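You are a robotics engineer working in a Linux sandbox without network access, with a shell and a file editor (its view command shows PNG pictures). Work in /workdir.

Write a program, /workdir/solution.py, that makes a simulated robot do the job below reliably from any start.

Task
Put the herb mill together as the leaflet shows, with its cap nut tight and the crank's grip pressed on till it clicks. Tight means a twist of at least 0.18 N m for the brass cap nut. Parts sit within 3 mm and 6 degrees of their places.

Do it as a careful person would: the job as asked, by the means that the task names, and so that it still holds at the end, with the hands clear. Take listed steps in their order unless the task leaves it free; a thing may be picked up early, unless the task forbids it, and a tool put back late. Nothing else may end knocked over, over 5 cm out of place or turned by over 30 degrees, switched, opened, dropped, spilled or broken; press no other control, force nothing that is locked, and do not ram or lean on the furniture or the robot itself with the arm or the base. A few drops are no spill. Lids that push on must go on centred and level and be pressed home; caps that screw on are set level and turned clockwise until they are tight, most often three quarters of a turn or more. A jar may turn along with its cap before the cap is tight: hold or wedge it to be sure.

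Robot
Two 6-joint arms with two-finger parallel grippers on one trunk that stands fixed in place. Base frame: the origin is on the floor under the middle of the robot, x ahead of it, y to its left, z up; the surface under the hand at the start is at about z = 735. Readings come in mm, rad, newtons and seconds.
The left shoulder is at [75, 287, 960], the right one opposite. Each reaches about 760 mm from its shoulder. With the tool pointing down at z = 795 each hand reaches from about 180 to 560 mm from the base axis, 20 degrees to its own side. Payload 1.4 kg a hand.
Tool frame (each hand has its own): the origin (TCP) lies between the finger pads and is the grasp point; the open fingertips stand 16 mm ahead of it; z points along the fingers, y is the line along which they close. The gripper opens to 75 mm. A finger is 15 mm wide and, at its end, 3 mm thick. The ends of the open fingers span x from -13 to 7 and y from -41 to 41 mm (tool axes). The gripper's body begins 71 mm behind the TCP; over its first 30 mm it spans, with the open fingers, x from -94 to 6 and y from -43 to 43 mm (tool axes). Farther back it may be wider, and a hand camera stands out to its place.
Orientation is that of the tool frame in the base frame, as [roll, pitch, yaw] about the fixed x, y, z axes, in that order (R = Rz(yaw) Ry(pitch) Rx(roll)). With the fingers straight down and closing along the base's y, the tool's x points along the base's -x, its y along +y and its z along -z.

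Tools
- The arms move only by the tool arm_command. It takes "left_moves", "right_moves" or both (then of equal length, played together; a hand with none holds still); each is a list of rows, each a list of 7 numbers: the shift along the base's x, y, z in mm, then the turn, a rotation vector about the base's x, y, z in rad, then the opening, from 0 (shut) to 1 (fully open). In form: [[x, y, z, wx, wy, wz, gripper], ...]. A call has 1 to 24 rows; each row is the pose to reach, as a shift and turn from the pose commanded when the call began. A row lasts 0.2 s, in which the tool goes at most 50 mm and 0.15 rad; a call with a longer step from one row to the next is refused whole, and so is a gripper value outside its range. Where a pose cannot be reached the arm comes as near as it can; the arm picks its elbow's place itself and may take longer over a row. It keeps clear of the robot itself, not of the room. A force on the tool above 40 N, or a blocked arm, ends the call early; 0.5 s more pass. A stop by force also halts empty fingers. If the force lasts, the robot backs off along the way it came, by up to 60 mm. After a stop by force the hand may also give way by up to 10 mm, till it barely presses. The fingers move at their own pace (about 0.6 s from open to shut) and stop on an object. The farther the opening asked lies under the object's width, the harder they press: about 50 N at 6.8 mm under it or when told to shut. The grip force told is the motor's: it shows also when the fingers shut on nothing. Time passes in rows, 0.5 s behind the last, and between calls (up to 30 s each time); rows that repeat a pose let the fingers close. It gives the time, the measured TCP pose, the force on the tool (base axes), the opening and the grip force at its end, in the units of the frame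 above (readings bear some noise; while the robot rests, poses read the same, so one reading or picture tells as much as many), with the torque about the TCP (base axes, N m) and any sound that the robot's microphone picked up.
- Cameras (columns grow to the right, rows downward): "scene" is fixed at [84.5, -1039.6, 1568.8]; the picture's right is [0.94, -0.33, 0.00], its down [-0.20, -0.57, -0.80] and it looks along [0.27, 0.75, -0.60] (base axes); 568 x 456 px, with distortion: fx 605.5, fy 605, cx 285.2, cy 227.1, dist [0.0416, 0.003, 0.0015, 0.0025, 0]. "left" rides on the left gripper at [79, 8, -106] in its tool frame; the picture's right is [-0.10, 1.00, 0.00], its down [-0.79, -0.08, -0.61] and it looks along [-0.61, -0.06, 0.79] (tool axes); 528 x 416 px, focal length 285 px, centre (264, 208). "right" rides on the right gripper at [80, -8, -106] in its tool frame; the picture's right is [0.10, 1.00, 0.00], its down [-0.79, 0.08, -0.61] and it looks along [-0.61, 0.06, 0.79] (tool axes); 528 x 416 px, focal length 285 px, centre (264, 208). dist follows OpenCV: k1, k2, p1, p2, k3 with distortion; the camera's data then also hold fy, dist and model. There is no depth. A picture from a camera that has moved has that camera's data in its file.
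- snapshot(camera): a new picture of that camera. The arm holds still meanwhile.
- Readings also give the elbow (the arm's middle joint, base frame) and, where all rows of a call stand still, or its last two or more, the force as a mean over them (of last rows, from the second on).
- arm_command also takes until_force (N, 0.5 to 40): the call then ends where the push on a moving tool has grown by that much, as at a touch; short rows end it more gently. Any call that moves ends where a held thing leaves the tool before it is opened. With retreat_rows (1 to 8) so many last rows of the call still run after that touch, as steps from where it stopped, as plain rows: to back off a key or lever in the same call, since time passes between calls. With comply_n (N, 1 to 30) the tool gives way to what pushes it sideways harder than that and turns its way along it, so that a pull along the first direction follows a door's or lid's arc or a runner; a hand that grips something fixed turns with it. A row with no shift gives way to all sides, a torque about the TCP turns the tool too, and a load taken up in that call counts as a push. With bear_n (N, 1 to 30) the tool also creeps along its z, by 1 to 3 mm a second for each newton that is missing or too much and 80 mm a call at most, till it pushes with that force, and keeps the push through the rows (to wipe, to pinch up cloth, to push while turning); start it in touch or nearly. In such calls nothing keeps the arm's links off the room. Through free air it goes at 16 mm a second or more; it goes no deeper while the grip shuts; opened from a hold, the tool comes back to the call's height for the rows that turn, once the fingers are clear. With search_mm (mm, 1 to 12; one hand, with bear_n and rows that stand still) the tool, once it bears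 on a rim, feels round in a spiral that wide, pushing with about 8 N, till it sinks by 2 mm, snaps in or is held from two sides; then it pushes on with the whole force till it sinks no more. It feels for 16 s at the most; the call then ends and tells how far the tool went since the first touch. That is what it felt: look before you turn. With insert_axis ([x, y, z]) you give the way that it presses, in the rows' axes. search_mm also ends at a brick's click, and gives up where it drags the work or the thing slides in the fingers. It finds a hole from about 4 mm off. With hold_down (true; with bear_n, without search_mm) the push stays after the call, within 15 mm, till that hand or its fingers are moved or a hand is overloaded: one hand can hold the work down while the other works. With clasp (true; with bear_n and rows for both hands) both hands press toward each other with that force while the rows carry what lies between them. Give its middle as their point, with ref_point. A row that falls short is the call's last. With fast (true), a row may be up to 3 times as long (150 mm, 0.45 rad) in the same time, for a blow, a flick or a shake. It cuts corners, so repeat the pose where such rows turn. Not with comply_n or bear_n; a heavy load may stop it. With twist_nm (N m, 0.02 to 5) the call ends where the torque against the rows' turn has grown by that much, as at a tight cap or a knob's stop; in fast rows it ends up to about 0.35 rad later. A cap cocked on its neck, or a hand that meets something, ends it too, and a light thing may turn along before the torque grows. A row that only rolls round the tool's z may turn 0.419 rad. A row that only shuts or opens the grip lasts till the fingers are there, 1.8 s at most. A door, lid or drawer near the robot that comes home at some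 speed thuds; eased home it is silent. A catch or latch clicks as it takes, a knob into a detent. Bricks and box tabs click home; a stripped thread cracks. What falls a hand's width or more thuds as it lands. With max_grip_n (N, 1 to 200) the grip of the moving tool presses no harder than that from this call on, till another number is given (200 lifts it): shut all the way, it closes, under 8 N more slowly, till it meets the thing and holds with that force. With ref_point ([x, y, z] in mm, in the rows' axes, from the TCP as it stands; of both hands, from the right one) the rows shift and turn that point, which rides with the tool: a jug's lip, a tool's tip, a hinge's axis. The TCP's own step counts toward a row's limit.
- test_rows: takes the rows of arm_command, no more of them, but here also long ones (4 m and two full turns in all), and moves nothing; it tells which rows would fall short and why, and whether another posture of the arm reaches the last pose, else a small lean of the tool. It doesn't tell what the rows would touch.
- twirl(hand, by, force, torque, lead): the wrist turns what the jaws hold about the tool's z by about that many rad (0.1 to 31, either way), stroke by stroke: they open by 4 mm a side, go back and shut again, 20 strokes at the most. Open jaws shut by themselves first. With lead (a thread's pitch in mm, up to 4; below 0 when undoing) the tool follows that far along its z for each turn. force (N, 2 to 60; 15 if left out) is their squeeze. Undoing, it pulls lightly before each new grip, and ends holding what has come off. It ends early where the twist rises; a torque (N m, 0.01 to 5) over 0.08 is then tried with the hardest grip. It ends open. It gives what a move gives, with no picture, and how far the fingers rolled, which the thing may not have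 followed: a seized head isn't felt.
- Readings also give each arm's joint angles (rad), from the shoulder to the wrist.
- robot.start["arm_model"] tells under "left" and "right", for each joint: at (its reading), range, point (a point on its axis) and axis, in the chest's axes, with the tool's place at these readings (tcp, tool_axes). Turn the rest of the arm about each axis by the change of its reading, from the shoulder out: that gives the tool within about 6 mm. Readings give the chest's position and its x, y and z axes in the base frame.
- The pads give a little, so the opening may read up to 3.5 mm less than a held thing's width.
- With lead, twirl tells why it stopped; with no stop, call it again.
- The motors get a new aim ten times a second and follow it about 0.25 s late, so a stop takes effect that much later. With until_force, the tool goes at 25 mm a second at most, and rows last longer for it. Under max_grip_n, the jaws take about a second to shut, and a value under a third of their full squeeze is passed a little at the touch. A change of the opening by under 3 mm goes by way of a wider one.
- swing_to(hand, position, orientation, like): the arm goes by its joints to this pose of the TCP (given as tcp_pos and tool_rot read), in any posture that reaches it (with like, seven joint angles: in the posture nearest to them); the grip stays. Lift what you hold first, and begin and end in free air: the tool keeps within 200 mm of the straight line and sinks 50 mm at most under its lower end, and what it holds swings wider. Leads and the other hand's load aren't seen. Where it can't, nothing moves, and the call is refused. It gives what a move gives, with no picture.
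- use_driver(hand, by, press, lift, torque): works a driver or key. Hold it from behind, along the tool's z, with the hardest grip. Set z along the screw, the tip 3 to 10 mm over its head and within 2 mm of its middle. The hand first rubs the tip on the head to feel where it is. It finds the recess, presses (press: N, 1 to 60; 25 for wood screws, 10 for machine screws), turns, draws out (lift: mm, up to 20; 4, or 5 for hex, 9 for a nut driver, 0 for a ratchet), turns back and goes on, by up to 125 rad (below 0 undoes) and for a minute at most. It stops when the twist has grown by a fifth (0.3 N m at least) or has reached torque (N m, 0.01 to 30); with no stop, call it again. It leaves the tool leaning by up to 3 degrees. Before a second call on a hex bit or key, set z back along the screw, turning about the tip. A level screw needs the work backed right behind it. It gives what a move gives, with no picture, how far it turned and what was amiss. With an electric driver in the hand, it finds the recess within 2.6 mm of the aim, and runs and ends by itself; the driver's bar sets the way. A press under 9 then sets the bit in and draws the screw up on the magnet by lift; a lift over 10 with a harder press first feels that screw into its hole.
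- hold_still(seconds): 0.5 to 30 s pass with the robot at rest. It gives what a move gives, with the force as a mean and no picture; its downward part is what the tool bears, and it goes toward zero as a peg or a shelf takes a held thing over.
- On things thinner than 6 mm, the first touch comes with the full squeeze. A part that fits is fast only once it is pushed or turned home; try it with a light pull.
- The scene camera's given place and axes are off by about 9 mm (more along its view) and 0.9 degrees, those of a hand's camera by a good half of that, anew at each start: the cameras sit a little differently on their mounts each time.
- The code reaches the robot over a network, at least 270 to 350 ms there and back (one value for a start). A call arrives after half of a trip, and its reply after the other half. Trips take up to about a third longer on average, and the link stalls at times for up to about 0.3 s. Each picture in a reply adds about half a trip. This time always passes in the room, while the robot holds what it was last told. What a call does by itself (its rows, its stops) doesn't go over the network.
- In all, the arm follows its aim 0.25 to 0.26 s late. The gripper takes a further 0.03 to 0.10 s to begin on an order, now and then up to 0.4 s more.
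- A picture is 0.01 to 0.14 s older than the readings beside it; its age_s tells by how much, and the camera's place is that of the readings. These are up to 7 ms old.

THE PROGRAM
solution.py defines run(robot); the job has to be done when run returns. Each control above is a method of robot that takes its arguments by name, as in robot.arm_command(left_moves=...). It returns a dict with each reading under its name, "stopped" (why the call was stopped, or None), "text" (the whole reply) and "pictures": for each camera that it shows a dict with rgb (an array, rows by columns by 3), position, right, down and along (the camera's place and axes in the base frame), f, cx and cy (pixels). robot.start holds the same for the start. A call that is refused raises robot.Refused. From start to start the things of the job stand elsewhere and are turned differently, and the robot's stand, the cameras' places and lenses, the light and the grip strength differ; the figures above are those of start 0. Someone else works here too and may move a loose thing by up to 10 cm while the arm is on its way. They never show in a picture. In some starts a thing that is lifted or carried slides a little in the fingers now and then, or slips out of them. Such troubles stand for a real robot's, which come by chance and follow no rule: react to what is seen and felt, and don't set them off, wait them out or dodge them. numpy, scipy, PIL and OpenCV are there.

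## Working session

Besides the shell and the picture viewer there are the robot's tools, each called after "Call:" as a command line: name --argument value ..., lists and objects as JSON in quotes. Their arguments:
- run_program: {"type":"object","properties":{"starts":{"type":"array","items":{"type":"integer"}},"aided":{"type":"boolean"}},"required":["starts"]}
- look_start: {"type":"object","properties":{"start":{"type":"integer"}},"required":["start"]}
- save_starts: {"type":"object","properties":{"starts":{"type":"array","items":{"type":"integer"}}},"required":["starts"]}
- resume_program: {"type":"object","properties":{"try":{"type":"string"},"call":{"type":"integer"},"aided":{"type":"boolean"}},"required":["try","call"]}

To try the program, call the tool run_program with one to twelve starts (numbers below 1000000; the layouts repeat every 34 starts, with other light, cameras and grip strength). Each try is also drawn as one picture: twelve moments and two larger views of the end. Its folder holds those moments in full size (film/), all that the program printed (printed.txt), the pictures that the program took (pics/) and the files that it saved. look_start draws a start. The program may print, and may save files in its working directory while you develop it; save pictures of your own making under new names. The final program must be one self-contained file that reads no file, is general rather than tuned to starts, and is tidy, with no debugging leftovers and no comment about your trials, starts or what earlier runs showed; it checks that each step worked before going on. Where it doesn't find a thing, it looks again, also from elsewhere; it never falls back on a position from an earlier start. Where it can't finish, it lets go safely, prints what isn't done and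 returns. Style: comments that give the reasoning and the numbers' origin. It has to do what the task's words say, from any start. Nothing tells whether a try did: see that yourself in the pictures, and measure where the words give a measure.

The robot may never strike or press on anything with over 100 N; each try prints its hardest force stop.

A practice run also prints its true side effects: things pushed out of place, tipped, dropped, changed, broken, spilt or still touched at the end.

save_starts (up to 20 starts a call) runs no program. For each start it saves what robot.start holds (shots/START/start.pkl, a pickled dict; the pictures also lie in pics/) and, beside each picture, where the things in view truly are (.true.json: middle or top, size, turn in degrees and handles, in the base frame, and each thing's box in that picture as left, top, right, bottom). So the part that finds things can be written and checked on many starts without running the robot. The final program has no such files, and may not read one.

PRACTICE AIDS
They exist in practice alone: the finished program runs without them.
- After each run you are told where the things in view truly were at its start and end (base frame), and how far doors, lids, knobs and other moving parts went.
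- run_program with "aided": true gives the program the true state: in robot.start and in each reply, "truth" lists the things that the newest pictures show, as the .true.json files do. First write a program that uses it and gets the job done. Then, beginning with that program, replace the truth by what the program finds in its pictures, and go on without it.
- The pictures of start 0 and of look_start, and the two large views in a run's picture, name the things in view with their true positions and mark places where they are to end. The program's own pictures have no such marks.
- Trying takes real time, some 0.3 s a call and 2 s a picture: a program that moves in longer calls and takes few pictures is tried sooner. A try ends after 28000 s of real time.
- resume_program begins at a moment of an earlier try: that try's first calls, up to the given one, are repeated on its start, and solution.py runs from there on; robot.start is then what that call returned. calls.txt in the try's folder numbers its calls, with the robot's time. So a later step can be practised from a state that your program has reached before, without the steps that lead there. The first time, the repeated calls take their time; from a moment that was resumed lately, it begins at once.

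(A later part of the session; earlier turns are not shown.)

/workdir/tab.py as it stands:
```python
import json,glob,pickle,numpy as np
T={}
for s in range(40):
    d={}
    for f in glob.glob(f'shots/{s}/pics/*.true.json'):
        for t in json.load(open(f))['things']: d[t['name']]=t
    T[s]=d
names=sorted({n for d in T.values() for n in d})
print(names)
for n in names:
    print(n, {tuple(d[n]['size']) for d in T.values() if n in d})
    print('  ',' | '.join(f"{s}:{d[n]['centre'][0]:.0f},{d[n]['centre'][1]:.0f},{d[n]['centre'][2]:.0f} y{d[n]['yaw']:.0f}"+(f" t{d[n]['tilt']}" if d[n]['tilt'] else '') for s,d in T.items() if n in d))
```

```bash
cd /workdir; sed -i 's/^for n in names:/for n in names[7:]:/; s/range(40)/range(34)/' tab.py; python3 tab.py; python3 - <<'E'
import pickle
for s in range(36):
    d=pickle.load(open(f'/workdir/shots/{s}/start.pkl','rb'))
    print(s,d['left_tcp_pos'],d['left_tool_rot'],d['right_tcp_pos'],d['right_tool_rot'],d['pictures']['scene']['position'],d['pictures']['scene']['f'],d['pictures']['left']['f'],d['pictures']['left']['rgb'].shape, d['chest position'])
E
```

```text
['brass cap nut', 'brass screen', 'catch box', 'cone burr', 'crank', 'crank grip', 'door lever', 'hopper lid', 'mill body', 'mill leaflet', 'mill work board', 'red hopper', 'ring burr', 'white spacer']
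hopper lid {(95.0, 95.0, 25.0)}
   0:542,-257,753 y173 t8 | 1:504,-218,756 y119 | 2:620,-238,756 y1 | 3:468,-370,756 y179 | 4:629,-345,754 y-7 t9 | 5:486,-204,756 y-90 | 6:469,-147,756 y79 | 7:394,-279,756 y-77 | 8:361,-247,756 y141 | 9:438,-161,756 y-81 | 10:483,-83,756 y-89 | 11:454,-426,756 y-69 | 12:572,-91,756 y71 | 13:362,-43,756 y25 | 14:575,-273,756 y-153 | 15:530,-188,756 y-90 | 16:503,-268,756 y-171 | 17:623,-38,755 y-125 t10 | 18:498,-289,756 y-108 | 19:518,-184,756 y83 | 20:695,-312,748 y-21 | 21:424,-266,756 y-90 | 22:454,-150,756 y11 | 23:486,-104,756 y-90 | 24:592,-169,753 y-28 t7 | 25:663,-279,748 y-95 t1 | 26:484,43,754 y-60 t9 | 27:322,-65,756 y21 | 28:281,88,756 y73 | 29:597,-300,753 y1 t8 | 30:599,-183,753 y-54 t8 | 31:475,-347,756 y10 | 32:573,-370,756 y175 | 33:541,-263,756 y26
mill body {(140.0, 140.0, 84.0)}
   0:507,-101,785 y-160 t3 | 1:417,-62,786 y-90 | 2:604,-102,786 y4 | 3:576,-154,783 y-11 t5 | 4:433,-20,786 y-92 | 5:545,-46,785 y7 t2 | 6:509,9,784 y-72 t5 | 7:470,-112,786 y-151 | 8:418,44,786 y105 | 9:508,47,786 y96 | 10:563,87,784 y-60 t5 | 11:387,-167,786 y-90 | 12:489,81,786 y22 | 13:628,-119,784 y28 t5 | 14:409,32,786 y0 | 15:514,-18,786 y-90 | 16:404,-72,786 y19 | 17:558,142,786 y-103 | 18:474,-33,786 y15 | 19:509,52,786 y74 | 20:632,-22,783 y-67 t5 | 21:414,-121,786 y-5 | 22:445,41,786 y89 | 23:493,56,786 y26 | 24:592,34,782 y177 t5 | 25:605,-104,785 y-79 t2 | 26:315,-78,786 y-178 | 27:471,-84,786 y-90 | 28:454,28,786 y-144 | 29:565,-61,784 y180 t2 | 30:574,4,784 y-173 t6 | 31:505,-98,786 y-90 | 32:574,-123,786 y-24 t3 | 33:471,-84,786 y-90
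mill leaflet {(420.0, 193.0, 265.0)}
   7:734,-96,868 y-106 | 26:711,-67,868 y-95
mill work board {(800.0, 300.0, 20.0)}
   0:368,-54,745 y-90 | 1:357,-62,745 y-90 | 2:498,-27,745 y-89 | 3:411,-134,745 y-90 | 4:461,-34,745 y-90 | 5:411,-34,745 y-90 | 6:358,15,745 y-91 | 7:362,-93,745 y-90 | 8:311,16,745 y-90 | 9:411,16,745 y-90 | 10:405,86,745 y-89 | 11:361,-134,745 y-90 | 12:422,57,745 y-88 | 13:461,-34,745 y-90 | 14:461,16,745 y-90 | 15:454,-18,745 y-90 | 17:461,116,745 y-90 | 18:368,-122,745 y-87 | 19:405,34,745 y-90 | 20:456,6,745 y-90 | 21:349,-96,745 y-90 | 22:361,16,745 y-90 | 23:411,66,745 y-90 | 24:411,66,745 y-90 | 25:483,-94,745 y-95 | 26:313,-87,745 y-91 | 27:411,-84,745 y-90 | 28:361,16,745 y-90 | 29:424,-67,745 y-91 | 30:418,-8,745 y-89 | 31:445,-98,745 y-90 | 32:445,-130,745 y-90 | 33:411,-84,745 y-90
red hopper {(94.0, 94.0, 51.0)}
   0:259,294,769 y-44 | 1:525,115,766 y107 t12 | 2:622,101,769 y3 | 3:376,42,769 y-168 | 4:532,175,769 y-54 | 5:582,214,766 y115 t11 | 6:448,282,769 y-155 | 7:387,82,769 y-92 | 8:298,314,769 y122 | 9:572,307,768 y174 t14 | 10:538,432,769 y-53 | 11:525,81,767 y-74 t13 | 12:477,239,769 y-88 | 13:619,297,768 y-103 t16 | 14:596,46,769 y156 | 15:352,92,769 y-21 | 16:610,91,769 y150 | 17:353,88,769 y-97 | 18:262,124,769 y-134 | 19:278,371,769 y92 | 20:601,337,769 y-30 | 21:475,62,769 y-25 | 22:500,257,769 y-12 | 23:543,281,769 y51 | 24:572,290,767 y-109 t14 | 25:640,165,769 y-154 | 26:268,325,768 y-72 t15 | 27:427,107,769 y-49 | 28:421,196,769 y-90 | 29:328,-76,769 y-12 | 30:579,323,766 y133 t11 | 31:481,66,769 y127 | 32:539,50,769 y21 | 33:425,72,769 y92
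ring burr {(69.0, 56.0, 30.0)}
   0:534,104,756 y50 t13 | 1:507,258,759 y-79 | 2:556,362,759 y-133 | 3:280,-153,759 y6 | 4:337,145,759 y169 | 5:321,245,759 y132 | 6:407,162,759 y70 | 7:253,243,759 y-24 | 8:421,357,759 y-67 | 9:449,191,759 y5 | 10:316,95,759 y-119 | 11:378,103,759 y64 | 12:451,432,759 y9 | 13:457,354,759 y70 | 14:477,387,759 y2 | 15:317,253,759 y126 | 16:593,265,759 y46 | 17:389,252,759 y-98 | 18:271,-169,759 y31 | 19:389,219,759 y-117 | 20:412,162,759 y85 | 21:279,59,759 y160 | 22:330,195,759 y-168 | 23:306,349,759 y106 | 24:273,281,759 y-86 | 25:436,141,759 y-156 | 26:406,193,759 y113 | 27:583,59,755 y154 t11 | 28:368,392,759 y79 | 29:302,213,759 y116 | 30:287,210,759 y-99 | 31:323,170,759 y117 | 32:447,218,759 y41 | 33:344,-48,759 y-2
white spacer {(22.0, 22.0, 14.0)}
   0:331,-44,751 y172 | 1:220,109,751 y142 | 2:540,73,751 y-99 | 3:551,151,751 y-127 | 4:647,184,742 y-69 | 5:310,33,751 y113 | 6:292,397,751 y-24 | 7:345,2,751 y-89 | 8:307,408,751 y167 | 9:351,343,751 y21 | 10:308,422,751 y-136 | 11:507,-177,751 y41 | 12:289,209,751 y-115 | 13:314,79,751 y141 | 14:514,187,751 y-157 | 15:449,183,751 y-141 | 16:606,-78,751 y47 | 17:586,261,751 y-125 | 18:305,-70,751 y-49 | 19:472,247,751 y100 | 20:351,26,751 y124 | 21:472,202,751 y47 | 22:376,297,751 y-150 | 23:314,126,751 y-114 | 24:240,201,742 y-51 | 25:346,-9,751 y45 | 26:316,174,751 y115 | 27:592,-194,742 y22 | 28:398,271,751 y-95 | 29:470,82,751 y-157 | 30:442,227,751 y160 | 31:661,116,742 y88 | 32:400,137,751 y49 | 33:268,27,751 y52
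0 [260.0, 80.7, 984.0] [-3.133, 0.0, 3.135] [296.0, -153.2, 982.8] [3.135, -0.002, -3.14] [   84.5 -1039.6  1568.8] 605.5 285.0 (416, 528, 3) [-0.1, -0.1, 959.9]
1 [263.4, 70.4, 983.1] [-3.135, -0.002, 3.14] [308.0, -131.6, 982.3] [-3.138, 0.009, -3.14] [ -21.4   45.4 2114.9] 605.5 285.0 (416, 528, 3) [-0.1, -0.1, 959.9]
2 [303.4, 136.7, 984.2] [-3.131, 0.0, 3.135] [254.1, -475.5, 1022.3] [-3.128, -0.002, 3.138] [ 401.5 -711.9 1603.6] 453.7 285.0 (416, 528, 3) [-0.1, 0.1, 960.1]
3 [272.4, 34.0, 984.6] [-3.136, 0.013, 3.135] [210.7, -515.5, 982.3] [-3.126, -0.002, 3.136] [ -86.6 -875.9 1848.8] 605.5 285.0 (416, 528, 3) [-0.1, 0.0, 960.0]
4 [291.3, 162.8, 983.6] [-3.129, 0.002, 3.14] [299.5, -144.7, 983.4] [3.133, -0.001, -3.138] [  58.7  244.7 2076.1] 605.5 285.0 (416, 528, 3) [0.0, -0.1, 959.9]
5 [316.6, 102.0, 984.2] [-3.133, -0.002, 3.135] [311.7, -122.8, 983.7] [-3.138, 0.011, -3.138] [ -74.    15.7 2106.7] 605.5 285.0 (416, 528, 3) [-0.0, 0.0, 960.0]
6 [317.5, 236.9, 983.5] [3.135, 0.007, 3.14] [289.0, -421.1, 980.3] [-3.133, -0.007, 3.138] [ 178.8  -85.  1822.8] 472.4 285.0 (416, 528, 3) [0.1, -0.1, 960.1]
7 [289.9, 421.6, 981.6] [3.129, -0.003, -3.136] [338.6, -202.4, 983.4] [3.133, 0.002, 3.142] [-375.1 -493.7 1910.9] 605.5 285.0 (416, 528, 3) [0.2, -0.1, 959.9]
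8 [318.1, 280.0, 983.3] [-3.133, -0.002, 3.14] [300.0, -394.2, 979.8] [-3.131, -0.012, 3.136] [  97.8  -26.9 1826.1] 531.9 285.0 (416, 528, 3) [0.0, -0.2, 959.9]
9 [306.6, 247.9, 982.6] [-3.135, 0.0, 3.14] [288.9, -419.7, 979.1] [-3.129, -0.01, -3.141] [ 209.9 -574.9 1632. ] 515.3 285.0 (416, 528, 3) [-0.2, 0.1, 960.1]
10 [286.8, 170.3, 983.1] [3.129, -0.005, 3.135] [293.5, -417.2, 1006.5] [-3.126, -0.002, 3.138] [  14.8  527.4 1696. ] 425.9 285.0 (416, 528, 3) [0.1, 0.1, 960.1]
11 [272.3, 37.0, 984.2] [3.141, 0.01, 3.136] [293.2, -263.6, 983.3] [3.133, 0.005, -3.142] [ -38.5 -846.3 1355.3] 523.0 285.0 (416, 528, 3) [0.1, -0.1, 959.9]
12 [296.8, 252.8, 1017.9] [-3.128, -0.016, 3.138] [290.0, -417.4, 982.3] [-3.133, -0.007, 3.136] [ 273.5 -303.2 1792.4] 526.1 285.0 (416, 528, 3) [0.2, -0.0, 959.9]
13 [262.4, 461.1, 981.1] [3.124, 0.0, -3.136] [310.9, -135.1, 987.8] [3.135, 0.03, 3.141] [ 314.1 -706.8 1417.9] 508.7 285.0 (416, 528, 3) [-0.1, 0.2, 960.2]
14 [305.4, 133.3, 984.1] [-3.128, 0.007, 3.136] [263.4, -75.5, 983.0] [-3.138, 0.007, -3.136] [ 476.5 -693.8 1365.8] 457.4 285.0 (416, 528, 3) [-0.0, -0.2, 960.0]
15 [316.9, 110.1, 982.7] [3.138, 0.007, 3.14] [260.3, -469.6, 980.6] [-3.135, 0.007, 3.138] [ 397.2 -804.2 1429.6] 507.7 285.0 (416, 528, 3) [-0.2, -0.1, 960.0]
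16 [287.8, 423.2, 981.1] [3.131, -0.007, -3.14] [232.2, -500.3, 981.7] [-3.131, 0.0, 3.133] [ 241.5 -579.3 1689.8] 462.5 285.0 (416, 528, 3) [0.1, -0.1, 959.9]
17 [290.2, 168.8, 983.4] [3.136, 0.009, 3.14] [282.0, -433.0, 1017.1] [-3.128, -0.007, 3.14] [ 169.4   62.7 1838.7] 447.4 285.0 (416, 528, 3) [0.1, -0.2, 960.2]
18 [305.3, 387.1, 981.5] [3.129, -0.008, -3.137] [286.1, -271.8, 983.5] [3.133, 0.005, -3.138] [ 331.3 -860.8 1383.6] 453.4 285.0 (416, 528, 3) [0.1, -0.0, 960.0]
19 [309.8, 239.3, 982.5] [3.14, -0.023, 3.138] [302.4, -391.2, 981.3] [-3.131, -0.009, 3.138] [ 229.5  -24.6 1811.1] 457.6 285.0 (416, 528, 3) [-0.1, 0.1, 960.1]
20 [293.2, 160.6, 1023.6] [-3.129, 0.004, 3.138] [299.0, -148.0, 983.5] [3.13, 0.005, -3.138] [ -314.4 -1188.6  1795.1] 605.5 285.0 (416, 528, 3) [-0.0, 0.0, 960.0]
21 [268.5, 54.6, 984.0] [3.141, 0.011, 3.133] [314.3, -238.6, 983.6] [3.131, 0.007, -3.142] [  177.7 -1104.4  1652.5] 605.5 285.0 (416, 528, 3) [-0.2, -0.1, 959.9]
22 [314.1, 241.7, 982.9] [3.137, 0.005, -3.14] [289.4, -425.4, 979.9] [-3.126, 0.0, 3.133] [ 204.9  -34.2 1841.1] 461.7 285.0 (416, 528, 3) [0.0, 0.1, 959.9]
23 [319.5, 224.2, 982.5] [-3.133, -0.023, 3.14] [287.2, -426.0, 980.8] [-3.129, -0.003, 3.136] [ 187.6 -103.9 1799.3] 473.6 285.0 (416, 528, 3) [0.2, 0.0, 960.0]
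24 [300.8, 142.2, 983.6] [-3.131, 0.002, 3.135] [267.7, -65.3, 1016.4] [3.133, 0.015, -3.138] [ -276.9 -1139.5  1932.5] 605.5 285.0 (416, 528, 3) [0.1, -0.0, 959.9]
25 [284.7, 426.8, 980.3] [3.133, -0.011, -3.14] [296.3, -152.2, 1015.6] [3.135, 0.0, -3.138] [   46.5 -1381.8  1840. ] 605.5 285.0 (416, 528, 3) [0.0, -0.1, 959.9]
26 [315.0, 109.3, 983.9] [-3.138, 0.003, 3.138] [302.2, -139.9, 983.3] [3.133, 0.0, -3.14] [ 100.3 -824.3 1377.2] 476.0 285.0 (416, 528, 3) [0.0, 0.1, 960.0]
27 [295.4, 415.9, 981.8] [3.124, 0.002, -3.135] [309.3, -243.7, 1013.0] [3.131, 0.0, 3.14] [  -94.3 -1054.3  1551.9] 605.5 285.0 (416, 528, 3) [-0.0, -0.0, 960.0]
28 [321.9, 227.3, 983.0] [-3.133, 0.002, 3.136] [294.2, -415.0, 980.8] [-3.125, -0.004, 3.137] [  81.7 -200.7 1774.9] 525.9 285.0 (416, 528, 3) [0.2, -0.1, 960.1]
29 [289.8, 420.5, 980.8] [3.14, -0.002, -3.14] [306.3, -248.5, 983.6] [3.131, 0.005, -3.14] [  48.3  368.6 2088.9] 605.5 285.0 (416, 528, 3) [-0.1, 0.2, 960.1]
30 [244.3, 486.5, 1025.8] [3.13, 0.002, -3.138] [308.8, -126.5, 983.3] [-3.141, 0.002, -3.136] [  -59.4 -1296.8  1858.4] 605.5 285.0 (416, 528, 3) [0.0, -0.1, 960.0]
31 [312.6, 114.7, 982.8] [-3.131, 0.0, 3.137] [294.5, -150.5, 1012.2] [-3.138, -0.02, -3.138] [  -22.3 -1248.8  1977.3] 605.5 285.0 (416, 528, 3) [-0.0, -0.0, 959.9]
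32 [270.6, 46.1, 984.4] [-3.14, 0.012, 3.136] [235.7, -491.8, 1009.5] [-3.127, -0.002, 3.131] [ 304.8   33.  1806.5] 477.3 285.0 (416, 528, 3) [0.0, -0.1, 960.0]
33 [272.2, 32.7, 983.7] [3.142, 0.011, 3.135] [299.7, -256.5, 982.1] [3.131, 0.005, -3.142] [ 142.6 -768.2 1365. ] 493.5 285.0 (416, 528, 3) [-0.1, 0.0, 959.8]
34 [267.5, 61.5, 983.9] [3.142, 0.012, 3.134] [319.5, -231.1, 983.3] [3.134, 0.002, -3.141] [ 216.4   60.9 1804.8] 503.6 285.0 (416, 528, 3) [-0.1, 0.0, 959.9]
35 [309.6, 120.8, 983.0] [-3.133, -0.002, 3.136] [307.5, -132.5, 982.5] [-3.138, 0.008, -3.14] [ 156.  -705.7 1497.7] 514.0 285.0 (416, 528, 3) [-0.0, -0.2, 960.0]
```

```bash
cd /workdir; cat > solution.py <<'E'
import numpy as np, json, pickle, time, os
from scipy.spatial.transform import Rotation as Rot
R0=np.diag([-1.,1,-1])
def rpy(R): return [float(v) for v in Rot.from_matrix(R).as_euler('xyz')]
def Ry(a): return Rot.from_euler('y',a,degrees=True).as_matrix()
def Rz(a): return Rot.from_euler('z',a,degrees=True).as_matrix()
def run(robot):
    print(os.getcwd(), [a for a in dir(robot) if not a.startswith('_')])
    print(robot.start.get('truth'))
    r=robot.swing_to(hand='left',position=[300,380,1000],orientation=rpy(R0))
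    print(r['text']); print(r.keys())
    n=np.array([-0.81,0.07,0.59]); up=np.array([0.59,-0.05,0.81]); side=np.array([0.087,0.996,0])
    c=np.array([711,-67,868.])
    R=Ry(-32)@R0
    for v,ss in ((70,(130,0,-130)),(-10,(-130,0,130)),(-90,(130,0,-130))):
        for s in ss:
            cam=c+up*v+side*s+n*165
            tcp=cam-R@np.array([80,-8,-106.])
            try:
                r=robot.swing_to(hand='right',position=[float(x) for x in tcp],orientation=rpy(R))
                print(tcp,r['right_tcp_pos'],r['right_tool_rot'],r['stopped'],r['t'])
                r=robot.snapshot(camera='right')
            except robot.Refused as e: print('refused',tcp,e)
    print(r['text'])
    r=robot.arm_command(right_moves=[[-20,0,0,0,0,0,1],[-40,0,0,0,0,0,1]])
    print(r['text'], r.keys(), r['pictures'].keys())
    r=robot.test_rows(right_moves=[[-20,0,0,0,0,0,1],[-400,0,-200,0,0,0,1],[800,0,0,0,0,0,1]])
    print(r)
E
```

```text
(no output)
```

Call:
run_program --starts '[26]' --aided true

```text
start 26: the program ran to its end; ended at 8 s after 13 calls; force stops 0; side effects: none; picture: runs/003_start26/film.png
truly, at the start (base frame, mm): mill body middle [315.0, -78.0, 786.0], turned -178.0 degrees; brass screen middle [240.0, 76.0, 751.0], turned 2.0 degrees; ring burr middle [406.0, 193.0, 759.0], turned 113.0 degrees; cone burr middle [190.0, -25.0, 799.0], turned 0.0 degrees; red hopper middle [268.0, 325.0, 768.0], turned -72.0 degrees; hopper lid middle [484.0, 43.0, 754.0], turned -60.0 degrees; white spacer middle [316.0, 174.0, 751.0], turned 115.0 degrees; crank middle [200.0, -353.0, 761.0], turned -69.0 degrees; catch box middle [324.0, -449.0, 763.0], turned -169.0 degrees; brass cap nut middle [281.0, -329.0, 754.0], turned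 -28.0 degrees; crank grip middle [419.0, -167.0, 762.0], turned -145.0 degrees; mill work board middle [313.0, -87.0, 745.0], turned -91.0 degrees; mill leaflet middle [711.0, -67.0, 868.0], turned -95.0 degrees
truly, at the end (base frame, mm): mill body middle [315.0, -78.0, 786.0], turned -178.0 degrees; brass screen middle [240.0, 76.0, 751.0], turned 2.0 degrees; ring burr middle [406.0, 193.0, 759.0], turned 113.0 degrees; cone burr middle [190.0, -25.0, 799.0], turned 0.0 degrees; red hopper middle [268.0, 325.0, 768.0], turned -72.0 degrees; hopper lid middle [484.0, 43.0, 754.0], turned -60.0 degrees; white spacer middle [316.0, 174.0, 751.0], turned 115.0 degrees; crank middle [200.0, -353.0, 761.0], turned -69.0 degrees; catch box middle [324.0, -449.0, 763.0], turned -169.0 degrees; brass cap nut middle [281.0, -329.0, 754.0], turned -28.0 degrees; crank grip middle [419.0, -167.0, 762.0], turned -145.0 degrees; mill leaflet middle [711.0, -67.0, 868.0], turned -95.0 degrees; mill work board middle [313.0, -87.0, 745.0], turned -91.0 degrees
left_elbow', 'right_tcp_pos', 'right_tool_rot', 'right_force', 'right_moment', 'right_opening', 'right_gripper_force', 'right_joint angles', 'right_elbow', "right joints allow a turn about the tool's z of", 'chest position', 'chest axes', 'truth', 'pictures']) dict_keys([])
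{'stopped': None, 'text': "right hand would fall short: row 2, 3 (row 2: the arm would meet the robot's body; short by 63.0 mm and 0.0 rad; no clear posture reaches the last pose from here)", 'right hand would fall short': "row 2, 3 (row 2: the arm would meet the robot's body; short by 63.0 mm and 0.0 rad; no clear posture reaches the last pose from here)", 'truth': [{'name': 'mill body', 'centre': [315.0, -78.0, 786.0], 'size': [140.0, 140.0, 84.0], 'yaw': -178.0, 'tilt': 0, 'foot_top_z': [744.0, 828.0]}, {'name': 'brass screen', 'centre': [240.0, 76.0, 751.0], 'size': [55.0, 55.0, 14.0], 'yaw': 2.0, 'tilt': 0, 'foot_top_z': [744.0, 758.0]}, {'name': 'ring burr', 'centre': [406.0, 193.0, 759.0], 'size': [69.0, 56.0, 30.0], 'yaw': 113.0, 'tilt': 0, 'foot_top_z': [744.0, 774.0]}, {'name': 'cone burr', 'centre': [190.0, -25.0, 799.0], 'size': [34.0, 33.0, 111.0], 'yaw': 0.0, 'tilt': 0, 'foot_top_z': [744.0, 855.0]}, {'name': 'red hopper', 'centre': [268.0, 325.0, 768.0], 'size': [94.0, 94.0, 51.0], 'yaw': -72.0, 'tilt': 15, 'foot_top_z': [728.0, 808.0]}, {'name': 'hopper lid', 'centre': [484.0, 43.0, 754.0], 'size': [95.0, 95.0, 25.0], 'yaw': -60.0, 'tilt': 9, 'foot_top_z': [731.0, 776.0]}, {'name': 'white spacer', 'centre': [316.0, 174.0, 751.0], 'size': [22.0, 22.0, 14.0], 'yaw': 115.0, 'tilt': 0, 'foot_top_z': [744.0, 758.0]}, {'name': 'crank', 'centre': [200.0, -353.0, 761.0], 'size': [90.0, 24.0, 26.0], 'yaw': -69.0, 'tilt': 10, 'foot_top_z': [744.0, 779.0]}, {'name': 'catch box', 'centre': [324.0, -449.0, 763.0], 'size': [68.0, 107.0, 39.0], 'yaw': -169.0, 'tilt': 0, 'foot_top_z': [744.0, 783.0]}, {'name': 'brass cap nut', 'centre': [281.0, -329.0, 754.0], 'size': [27.0, 27.0, 20.0], 'yaw': -28.0, 'tilt': 0, 'foot_top_z': [744.0, 763.0]}, {'name': 'crank grip', 'centre':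 [419.0, -167.0, 762.0], 'size': [28.0, 28.0, 35.0], 'yaw': -145.0, 'tilt': 0, 'foot_top_z': [744.0, 779.0]}, {'name': 'mill leaflet', 'centre': [711.0, -67.0, 868.0], 'size': [420.0, 193.0, 265.0], 'yaw': -95.0, 'tilt': 0, 'foot_top_z': [735.0, 1000.0]}, {'name': 'mill work board', 'centre': [313.0, -87.0, 745.0], 'size': [800.0, 300.0, 20.0], 'yaw': -91.0, 'tilt': 0, 'foot_top_z': [735.0, 755.0]}], 'pictures': {}}
```

```bash
cd /workdir; ls -R tries* | head -60
```

```text
ls: cannot access 'tries*': No such file or directory
```

```bash
cd /workdir; ls -R runs | head -70; cut -c1-600 runs/003_start26/printed.txt; cat runs/003_start26/calls.txt
```

```text
runs:
003_start26

runs/003_start26:
calls.txt
film
film.png
pics
printed.txt
solution.py

runs/003_start26/film:
00_0s.png
01_0s.png
02_0s.png
03_6s.png
04_6s.png
05_6s.png
06_6s.png
07_6s.png
08_6s.png
09_8s.png
10_8s.png
11_8s.png

runs/003_start26/pics:
000_left.json
000_left.png
000_right.json
000_right.png
000_scene.json
000_scene.png
012_right.json
012_right.png
/workdir/runs/003_start26 ['Refused', 'start']
[{'name': 'mill body', 'centre': [315.0, -78.0, 786.0], 'size': [140.0, 140.0, 84.0], 'yaw': -178.0, 'tilt': 0, 'foot_top_z': [744.0, 828.0]}, {'name': 'brass screen', 'centre': [240.0, 76.0, 751.0], 'size': [55.0, 55.0, 14.0], 'yaw': 2.0, 'tilt': 0, 'foot_top_z': [744.0, 758.0]}, {'name': 'ring burr', 'centre': [406.0, 193.0, 759.0], 'size': [69.0, 56.0, 30.0], 'yaw': 113.0, 'tilt': 0, 'foot_top_z': [744.0, 774.0]}, {'name': 'cone burr', 'centre': [190.0, -25.0, 799.0], 'size': [34.0, 33.0, 111.0], 'yaw': 0.0, 'tilt': 0, 'foot_top_z': [744.0, 855.0]}, {'name': 'red hopper', 'centre': [268.0, 
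t: 1.5
left_tcp_pos: [303.8, 381.3, 998.8]
left_tool_rot: [3.133, 0.005, 3.14]
left_force: [3.9, 0.3, 2.3]
left_moment: [0.0, -0.09, 0.06]
left_opening: 75.3
left_gripper_force: 0.2
left_joint angles: [-0.271, 0.098, 0.0, 1.648, 1.389, 1.58, -0.272]
left_elbow: [101.8, 311.1, 1221.4]
right_tcp_pos: [302.3, -139.7, 983.3]
right_tool_rot: [3.133, 0.0, -3.138]
right_force: [0.3, -0.2, -0.9]
right_moment: [0.0, 0.02, 0.02]
right_opening: 74.9
right_gripper_force: 0.1
right_joint angles: [0.508, 0.209, 0.0, 1.58, 1.347, 1.562, 0.504]
right_elbow: [128.5, -262.2, 1218.7]
chest position: [0.0, 0.1, 960.0]
chest axes: [[1.0, 0.0001, 0.0], [-0.0001, 1.0, 0.0], [0.0, 0.0, 1.0]]
dict_keys(['stopped', 'text', 't', 'left_tcp_pos', 'left_tool_rot', 'left_force', 'left_moment', 'left_opening', 'left_gripper_force', 'left_joint angles', 'left_elbow', 'right_tcp_pos', 'right_tool_rot', 'right_force', 'right_moment', 'right_opening', 'right_gripper_force', 'right_joint angles', 'right_elbow', 'chest position', 'chest axes', 'truth', 'pictures'])
refused [753.9752897   78.53       974.55044295] it found no way there; nothing moved
refused [742.6652897  -50.95       974.55044295] it found no way there; nothing moved
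refused [ 731.3552897  -180.43        974.55044295] it found no way there; nothing moved
refused [ 684.1552897  -176.43        909.75044295] it found no way there; nothing moved
refused [695.4652897  -46.95       909.75044295] it found no way there; nothing moved
refused [706.7752897   82.53       909.75044295] it found no way there; nothing moved
refused [659.5752897   86.53       844.95044295] it found no way there; nothing moved
refused [648.2652897  -42.95       844.95044295] it found no way there; nothing moved
[ 636.9552897  -172.43        844.95044295] [633.7, -171.0, 847.1] [3.134, 0.553, 3.136] None 6.0
taken
t: 7.9
left_tcp_pos: [303.6, 381.3, 998.7]
left_tool_rot: [3.133, 0.004, -3.141]
left_force: [2.6, -0.3, 1.4]
left_moment: [0.04, -0.02, 0.02]
left_opening: 75.3
left_gripper_force: 0.2
left_joint angles: [-0.272, 0.098, 0.0, 1.648, 1.389, 1.578, -0.271]
left_elbow: [101.8, 311.1, 1221.4]
right_tcp_pos: [596.8, -174.6, 837.9]
right_tool_rot: [-3.14, 0.543, -3.139]
right_force: [11.5, 1.9, -0.5]
right_moment: [-0.01, 0.13, 0.05]
right_opening: 74.9
right_gripper_force: 0.1
right_joint angles: [0.251, 0.876, 0.0, 1.183, 0.553, 1.7, 0.215]
right_elbow: [275.0, -244.3, 1128.2]
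right joints allow a turn about the tool's z of: [1.745, -2.269]
chest position: [0.0, 0.1, 960.0]
chest axes: [[1.0, 0.0, 0.0], [0.0, 1.0, 0.0], [0.0, 0.0, 1.0]] dict_keys(['stopped', 'text', 't', 'left_tcp_pos', 'left_tool_rot', 'left_force', 'left_moment', 'left_opening', 'left_gripper_force', 'left_joint angles', 'left_elbow', 'right_tcp_pos', 'right_tool_rot', 'right_force', 'right_moment', 'right_opening', 'right_gripper_force', 'right_joint angles', 'right_elbow', "right joints allow a turn about the tool's z of", 'chest position', 'chest axes', 'truth', 'pictures']) dict_keys([])
{'stopped': None, 'text': "right hand would fall short: row 2, 3 (row 2: the arm would meet the robot's body; short by 63.0 mm and 0.0 rad; no clear posture reaches the last pose from here)", 'right hand would fall short': "row 2, 3 (row 2: the arm would meet the robot's body; short by 63.0 mm and 0.0 rad; no clear posture reaches the last pose from here)", 'truth': [{'name': 'mill body', 'centre': [315.0, -78.0, 786.0], 'size': [140.0, 140.0, 84.0], 'yaw': -178.0, 'tilt': 0, 'foot_top_z': [744.0, 828.0]}, {'name': 'brass screen', 'centre': [240.0, 76.0, 751.0], 'size': [55.0, 55.0, 14.0], 'ya
1 1.5 s swing_to
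2 6.0 s swing_to
3 6.4 s snapshot
4 7.9 s arm_command
5 8.3 s test_rows
```

View /workdir/runs/003_start26/film.png

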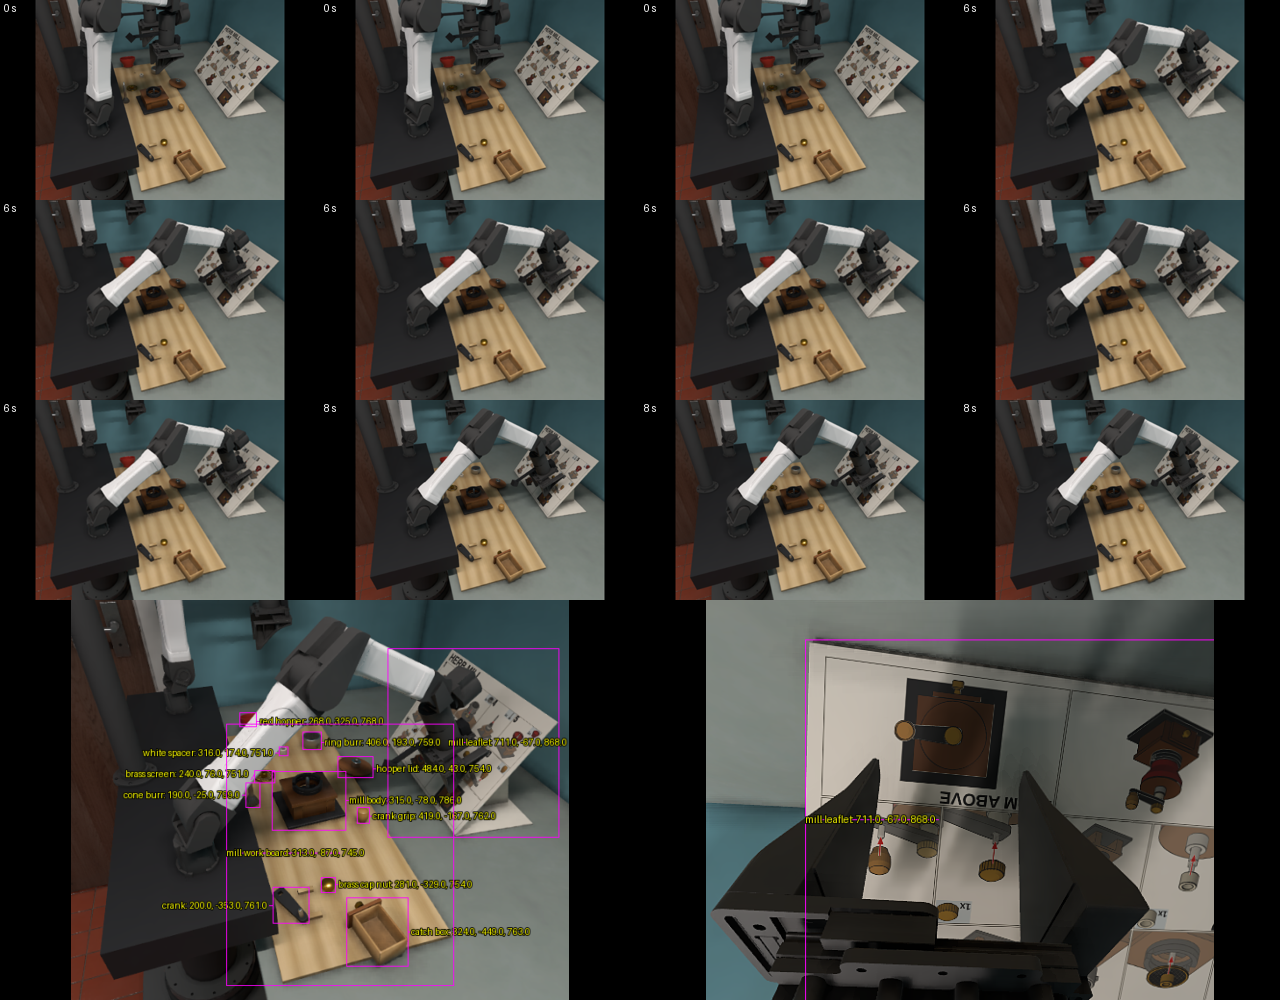

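```bash
cd /workdir; cat > kin.py <<'E'
import numpy as np, pickle
from scipy.spatial.transform import Rotation as Rot
def rodr(v):
    return Rot.from_rotvec(v).as_matrix()
class Kin:
    def __init__(s,m,chest,axes):
        k=[0,1,3,4,5,6]
        A=np.array(axes).T
        s.at=np.array(m['at'])[k]; s.rng=np.array(m['range'])[k]
        s.pt=np.array(m['point'])[k]@A.T+chest; ax=np.array(m['axis'])[k]@A.T; s.ax=ax/np.linalg.norm(ax,axis=1)[:,None]
        s.p=A@np.array(m['tcp'])+chest; s.R=A@np.array(m['tool_axes']).T
    def fk(s,q):
        R=np.eye(3); t=np.zeros(3); P=[];A=[]
        for i in range(6):
            P.append(R@s.pt[i]+t); A.append(R@s.ax[i])
            Q=rodr(s.ax[i]*(q[i]-s.at[i]))
            t=t+R@(s.pt[i]-Q@s.pt[i]); R=R@Q
        return R@s.p+t,R@s.R,np.array(P),np.array(A)
    def ik(s,p,R,q=None,n=40):
        q=np.array(s.at if q is None else q,float)
        for _ in range(n):
            pp,RR,P,A=s.fk(q)
            e=np.r_[p-pp,200*Rot.from_matrix(R@RR.T).as_rotvec()]
            if np.abs(e).max()<0.05: break
            J=np.vstack([np.cross(A,pp-P).T,200*A.T])
            d=np.linalg.solve(J.T@J+100*np.eye(6),J.T@e)
            d*=min(1,0.4/np.abs(d).max())
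            q=np.clip(q+d,s.rng[:,0],s.rng[:,1])
        return q,np.linalg.norm(e)
if __name__=='__main__':
    np.set_printoptions(precision=3,suppress=True,linewidth=200)
    d=pickle.load(open('shots/26/start.pkl','rb'))
    R0=np.diag([-1.,1,-1])
    for h in ('left','right'):
        K=Kin(d['arm_model'][h],np.array(d['chest position']),d['chest axes'])
        p,R,P,A=K.fk(np.zeros(6)); print(h,p,R,P,A,sep='\n')
    print(K.fk([0.251,0.876,1.183,0.553,1.7,0.215])[0])
    for z in (760,850,930,1000):
        print('z',z)
        for y in range(300,-600,-100):
            row=''
            for x in range(150,760,30):
                best='.'
                for pit in (0,10,20,30,45):
                    az=np.arctan2(y+300,x-60)
                    q,e=K.ik(np.array([x,y,z]),rodr([0,0,az])@rodr([0,-np.radians(pit),0])@R0,q=[az,0.5,1.5,1,1.57,0])
                    if e<0.5: best=str(pit//10); break
                row+=best+' '
            print(y,row,sep='\t')
E
python3 kin.py
```

```text
left
[  63.976  133.755 1542.886]
[[ 1. -0. -0.]
 [-0. -0. -1.]
 [ 0.  1. -0.]]
[[  60.12   300.076  919.1  ]
 [  80.092  299.997  960.   ]
 [  80.118  300.093 1223.971]
 [  20.074  300.029 1468.926]
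 [ -19.485  300.121 1542.92 ]
 [  20.013  264.8   1542.871]]
[[ 0.  0. -1.]
 [ 0.  1.  0.]
 [ 0.  1. -0.]
 [ 0.  1.  0.]
 [-1.  0. -0.]
 [ 0.  1.  0.]]
right
[  63.991 -133.674 1543.063]
[[ 1. -0.  0.]
 [-0.  0.  1.]
 [-0. -1.  0.]]
[[  59.88  -299.924  919.1  ]
 [  79.888 -299.953  960.   ]
 [  79.835 -299.89  1224.006]
 [  19.894 -299.884 1469.081]
 [ -19.603 -299.9   1543.04 ]
 [  19.977 -264.673 1543.031]]
[[ 0.  0.  1.]
 [ 0.  1.  0.]
 [ 0.  1.  0.]
 [ 0.  1.  0.]
 [ 1. -0. -0.]
 [ 0.  1.  0.]]
[ 597.141 -174.949  838.162]
z 760
300	3 3 4 4 4 4 4 4 . . . . . . . . . . . . . 
200	1 1 1 1 2 2 2 3 3 3 4 4 4 . . . . . . . . 
100	0 0 0 0 0 0 0 1 1 2 2 3 3 4 4 4 . . . . . 
0	0 0 0 0 0 0 0 0 0 0 1 1 2 2 3 3 4 4 . . . 
-100	0 0 0 0 0 0 0 0 0 0 0 0 1 1 2 2 3 4 4 . . 
-200	0 0 0 0 0 0 0 0 0 0 0 0 0 0 1 2 3 3 4 4 . 
-300	0 0 0 0 0 0 0 0 0 0 0 0 0 0 1 2 2 3 4 4 . 
-400	0 0 0 0 0 0 0 0 0 0 0 0 0 0 1 2 3 3 4 4 . 
-500	0 0 0 0 0 0 0 0 0 0 0 0 1 1 2 2 3 4 4 . . 
z 850
300	4 4 4 4 4 4 4 . . . . . . . . . . . . . . 
200	1 1 2 2 2 2 3 3 3 4 4 4 . . . . . . . . . 
100	0 0 0 0 0 0 1 1 2 2 2 3 3 4 4 . . . . . . 
0	0 0 0 0 0 0 0 0 0 0 1 1 2 3 3 4 4 . . . . 
-100	0 0 0 0 0 0 0 0 0 0 0 0 1 2 2 3 3 4 4 . . 
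-200	0 0 0 0 0 0 0 0 0 0 0 0 0 1 2 2 3 4 4 4 . 
-300	0 0 0 0 0 0 0 0 0 0 0 0 0 1 1 2 3 3 4 4 . 
-400	0 0 0 0 0 0 0 0 0 0 0 0 0 1 2 2 3 4 4 4 . 
-500	0 0 0 0 0 0 0 0 0 0 0 0 1 2 2 3 3 4 4 . . 
z 930
300	4 4 4 4 4 4 . . . . . . . . . . . . . . . 
200	2 2 2 2 3 3 3 4 4 4 4 . . . . . . . . . . 
100	0 0 0 1 1 1 1 2 2 3 3 4 4 4 . . . . . . . 
0	0 0 0 0 0 0 0 0 1 1 2 2 3 3 4 4 4 . . . . 
-100	0 0 0 0 0 0 0 0 0 0 1 1 2 2 3 3 4 4 . . . 
-200	0 0 0 0 0 0 0 0 0 0 0 0 1 2 2 3 3 4 4 . . 
-300	0 0 0 0 0 0 0 0 0 0 0 0 1 1 2 3 3 4 4 . . 
-400	0 0 0 0 0 0 0 0 0 0 0 0 1 2 2 3 4 4 4 . . 
-500	0 0 0 0 0 0 0 0 0 0 1 1 2 2 3 3 4 4 . . . 
z 1000
300	4 4 . . . . . . . . . . . . . . . . . . . 
200	3 3 3 3 3 4 4 4 4 4 . . . . . . . . . . . 
100	1 1 1 2 2 2 2 3 3 3 4 4 4 . . . . . . . . 
0	0 0 0 0 1 1 1 1 2 2 2 3 3 4 4 . . . . . . 
-100	0 0 0 0 0 0 0 1 1 1 2 2 2 3 4 4 4 . . . . 
-200	0 0 0 0 0 0 0 0 0 1 1 1 2 2 3 4 4 4 . . . 
-300	1 0 0 0 0 0 0 0 0 1 1 1 2 2 3 3 4 4 . . . 
-400	0 0 0 0 0 0 0 0 0 1 1 1 2 2 3 4 4 4 . . . 
-500	0 0 0 0 0 0 0 1 1 1 2 2 2 3 4 4 4 . . . . 
```

```bash
cd /workdir; { sed '/^if __name__/,$d' kin.py; cat <<'E'
R0=np.diag([-1.,1,-1])
def rpy(R): return [float(v) for v in Rot.from_matrix(R).as_euler('xyz')]
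def Ry(a): return Rot.from_euler('y',a,degrees=True).as_matrix()
def Rz(a): return Rot.from_euler('z',a,degrees=True).as_matrix()
def run(robot):
    d=robot.start
    K={h:Kin(d['arm_model'][h],np.array(d['chest position']),d['chest axes']) for h in ('left','right')}
    def sw(h,p,R,snap=True):
        try:
            r=robot.swing_to(hand=h,position=[float(x) for x in p],orientation=rpy(R))
            print(h,np.round(p),r[h+'_tcp_pos'],r[h+'_tool_rot'],r['stopped'],r['t'])
            if snap: robot.snapshot(camera=h)
        except robot.Refused as e: print('refused',p,e)
    sw('left',[300,380,1000],R0,False)
    for p,yaw,pit in (([610,-200,860],0,45),([650,-200,930],0,50),([680,-200,1000],5,60),([660,-90,1000],15,60),([640,-80,930],15,50),([590,-80,860],15,45)):
        sw('right',p,Rz(yaw)@Ry(-pit)@R0)
    sw('right',[300,-380,1000],R0,False)
    for p,yaw,pit in (([610,40,860],-20,45),([640,40,930],-20,55),([660,50,1000],-20,65)):
        sw('left',p,Rz(yaw)@Ry(-pit)@R0)
E
} > solution.py
```

```text
(no output)
```

Call:
run_program --starts '[26]'

```text
start 26: the program ran to its end; ended at 19 s after 20 calls; force stops 0; side effects: none; picture: runs/004_start26/film.png
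truly, at the start (base frame, mm): mill body middle [315.0, -78.0, 786.0], turned -178.0 degrees; brass screen middle [240.0, 76.0, 751.0], turned 2.0 degrees; ring burr middle [406.0, 193.0, 759.0], turned 113.0 degrees; cone burr middle [190.0, -25.0, 799.0], turned 0.0 degrees; red hopper middle [268.0, 325.0, 768.0], turned -72.0 degrees; hopper lid middle [484.0, 43.0, 754.0], turned -60.0 degrees; white spacer middle [316.0, 174.0, 751.0], turned 115.0 degrees; crank middle [200.0, -353.0, 761.0], turned -69.0 degrees; catch box middle [324.0, -449.0, 763.0], turned -169.0 degrees; brass cap nut middle [281.0, -329.0, 754.0], turned -28.0 degrees; crank grip middle [419.0, -167.0, 762.0], turned -145.0 degrees; mill work board middle [313.0, -87.0, 745.0], turned -91.0 degrees; mill leaflet middle [711.0, -67.0, 868.0], turned -95.0 degrees
truly, at the end (base frame, mm): mill body middle [315.0, -78.0, 786.0], turned -178.0 degrees; brass screen middle [240.0, 76.0, 751.0], turned 2.0 degrees; ring burr middle [406.0, 193.0, 759.0], turned 113.0 degrees; cone burr middle [190.0, -25.0, 799.0], turned 0.0 degrees; red hopper middle [268.0, 325.0, 768.0], turned -72.0 degrees; hopper lid middle [484.0, 43.0, 754.0], turned -60.0 degrees; white spacer middle [316.0, 174.0, 751.0], turned 115.0 degrees; crank middle [200.0, -353.0, 761.0], turned -69.0 degrees; catch box middle [324.0, -449.0, 763.0], turned -169.0 degrees; brass cap nut middle [281.0, -329.0, 754.0], turned -28.0 degrees; crank grip middle [419.0, -167.0, 762.0], turned -145.0 degrees; mill leaflet middle [711.0, -67.0, 868.0], turned -95.0 degrees; mill work board middle [313.0, -87.0, 745.0], turned -91.0 degrees
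left [ 300  380 1000] [303.8, 381.4, 999.0] [3.134, 0.0, 3.14] None 1.5
right [ 610 -200  860] [605.7, -198.5, 861.5] [3.131, 0.779, 3.138] None 3.0
right [ 650 -200  930] [648.7, -195.4, 935.6] [3.124, 0.879, 3.136] None 4.7
right [ 680 -200 1000] [676.9, -198.6, 988.1] [-3.14, 1.017, -3.056] None 6.4
right [ 660  -90 1000] [658.5, -87.1, 1009.2] [3.131, 1.064, -2.892] None 8.2
right [640 -80 930] [643.1, -82.6, 937.7] [3.14, 0.889, -2.88] None 9.8
right [590 -80 860] [587.0, -83.0, 843.4] [-3.135, 0.747, -2.871] None 11.6
right [ 300 -380 1000] [299.6, -380.0, 1001.6] [-3.133, -0.005, 3.14] None 13.6
left [610  40 860] [603.4, 32.6, 860.6] [3.138, 0.777, 2.768] None 15.2
left [640  40 930] [634.8, 39.5, 909.0] [-3.135, 0.915, 2.798] None 16.9
left [ 660   50 1000] [658.1, 49.5, 986.0] [-3.142, 1.106, 2.796] None 18.5
```

```bash
cd /workdir; d=$(ls -d runs/* | tail -1); cat $d/printed.txt; ls $d/pics; cat > mos.py <<'E'
import cv2,numpy as np,sys
def mos(files,out,cols=3,scale=1.0,rot=False,crop=None):
    ims=[]
    for f in files:
        im=cv2.imread(f) if isinstance(f,str) else f
        if crop: im=im[crop[1]:crop[3],crop[0]:crop[2]]
        if rot: im=im[::-1,::-1]
        im=cv2.resize(im,None,fx=scale,fy=scale,interpolation=cv2.INTER_CUBIC if scale>1 else cv2.INTER_AREA)
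        if isinstance(f,str): cv2.putText(im,f.split('/')[-1][:-4],(4,14),0,0.5,(0,255,255),1)
        ims.append(im)
    H=max(i.shape[0] for i in ims); W=max(i.shape[1] for i in ims)
    ims=[cv2.copyMakeBorder(i,0,H-i.shape[0],0,W-i.shape[1],0) for i in ims]
    while len(ims)%cols: ims.append(np.zeros_like(ims[0]))
    cv2.imwrite(out,np.vstack([np.hstack(ims[i:i+cols]) for i in range(0,len(ims),cols)]))
E
python3 -c "
from mos import *;import glob
f=[x for x in sorted(glob.glob('$d/pics/*.png')) if '000_' not in x]
mos(f,'v/a.png',3,1.15,True)"
```

```text
left [ 300  380 1000] [303.8, 381.4, 999.0] [3.134, 0.0, 3.14] None 1.5
right [ 610 -200  860] [605.7, -198.5, 861.5] [3.131, 0.779, 3.138] None 3.0
right [ 650 -200  930] [648.7, -195.4, 935.6] [3.124, 0.879, 3.136] None 4.7
right [ 680 -200 1000] [676.9, -198.6, 988.1] [-3.14, 1.017, -3.056] None 6.4
right [ 660  -90 1000] [658.5, -87.1, 1009.2] [3.131, 1.064, -2.892] None 8.2
right [640 -80 930] [643.1, -82.6, 937.7] [3.14, 0.889, -2.88] None 9.8
right [590 -80 860] [587.0, -83.0, 843.4] [-3.135, 0.747, -2.871] None 11.6
right [ 300 -380 1000] [299.6, -380.0, 1001.6] [-3.133, -0.005, 3.14] None 13.6
left [610  40 860] [603.4, 32.6, 860.6] [3.138, 0.777, 2.768] None 15.2
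left [640  40 930] [634.8, 39.5, 909.0] [-3.135, 0.915, 2.798] None 16.9
left [ 660   50 1000] [658.1, 49.5, 986.0] [-3.142, 1.106, 2.796] None 18.5
000_left.json
000_left.png
000_right.json
000_right.png
000_scene.json
000_scene.png
003_right.json
003_right.png
005_right.json
005_right.png
008_right.json
008_right.png
010_right.json
010_right.png
012_right.json
012_right.png
015_right.json
015_right.png
018_left.json
018_left.png
021_left.json
021_left.png
023_left.json
023_left.png
```

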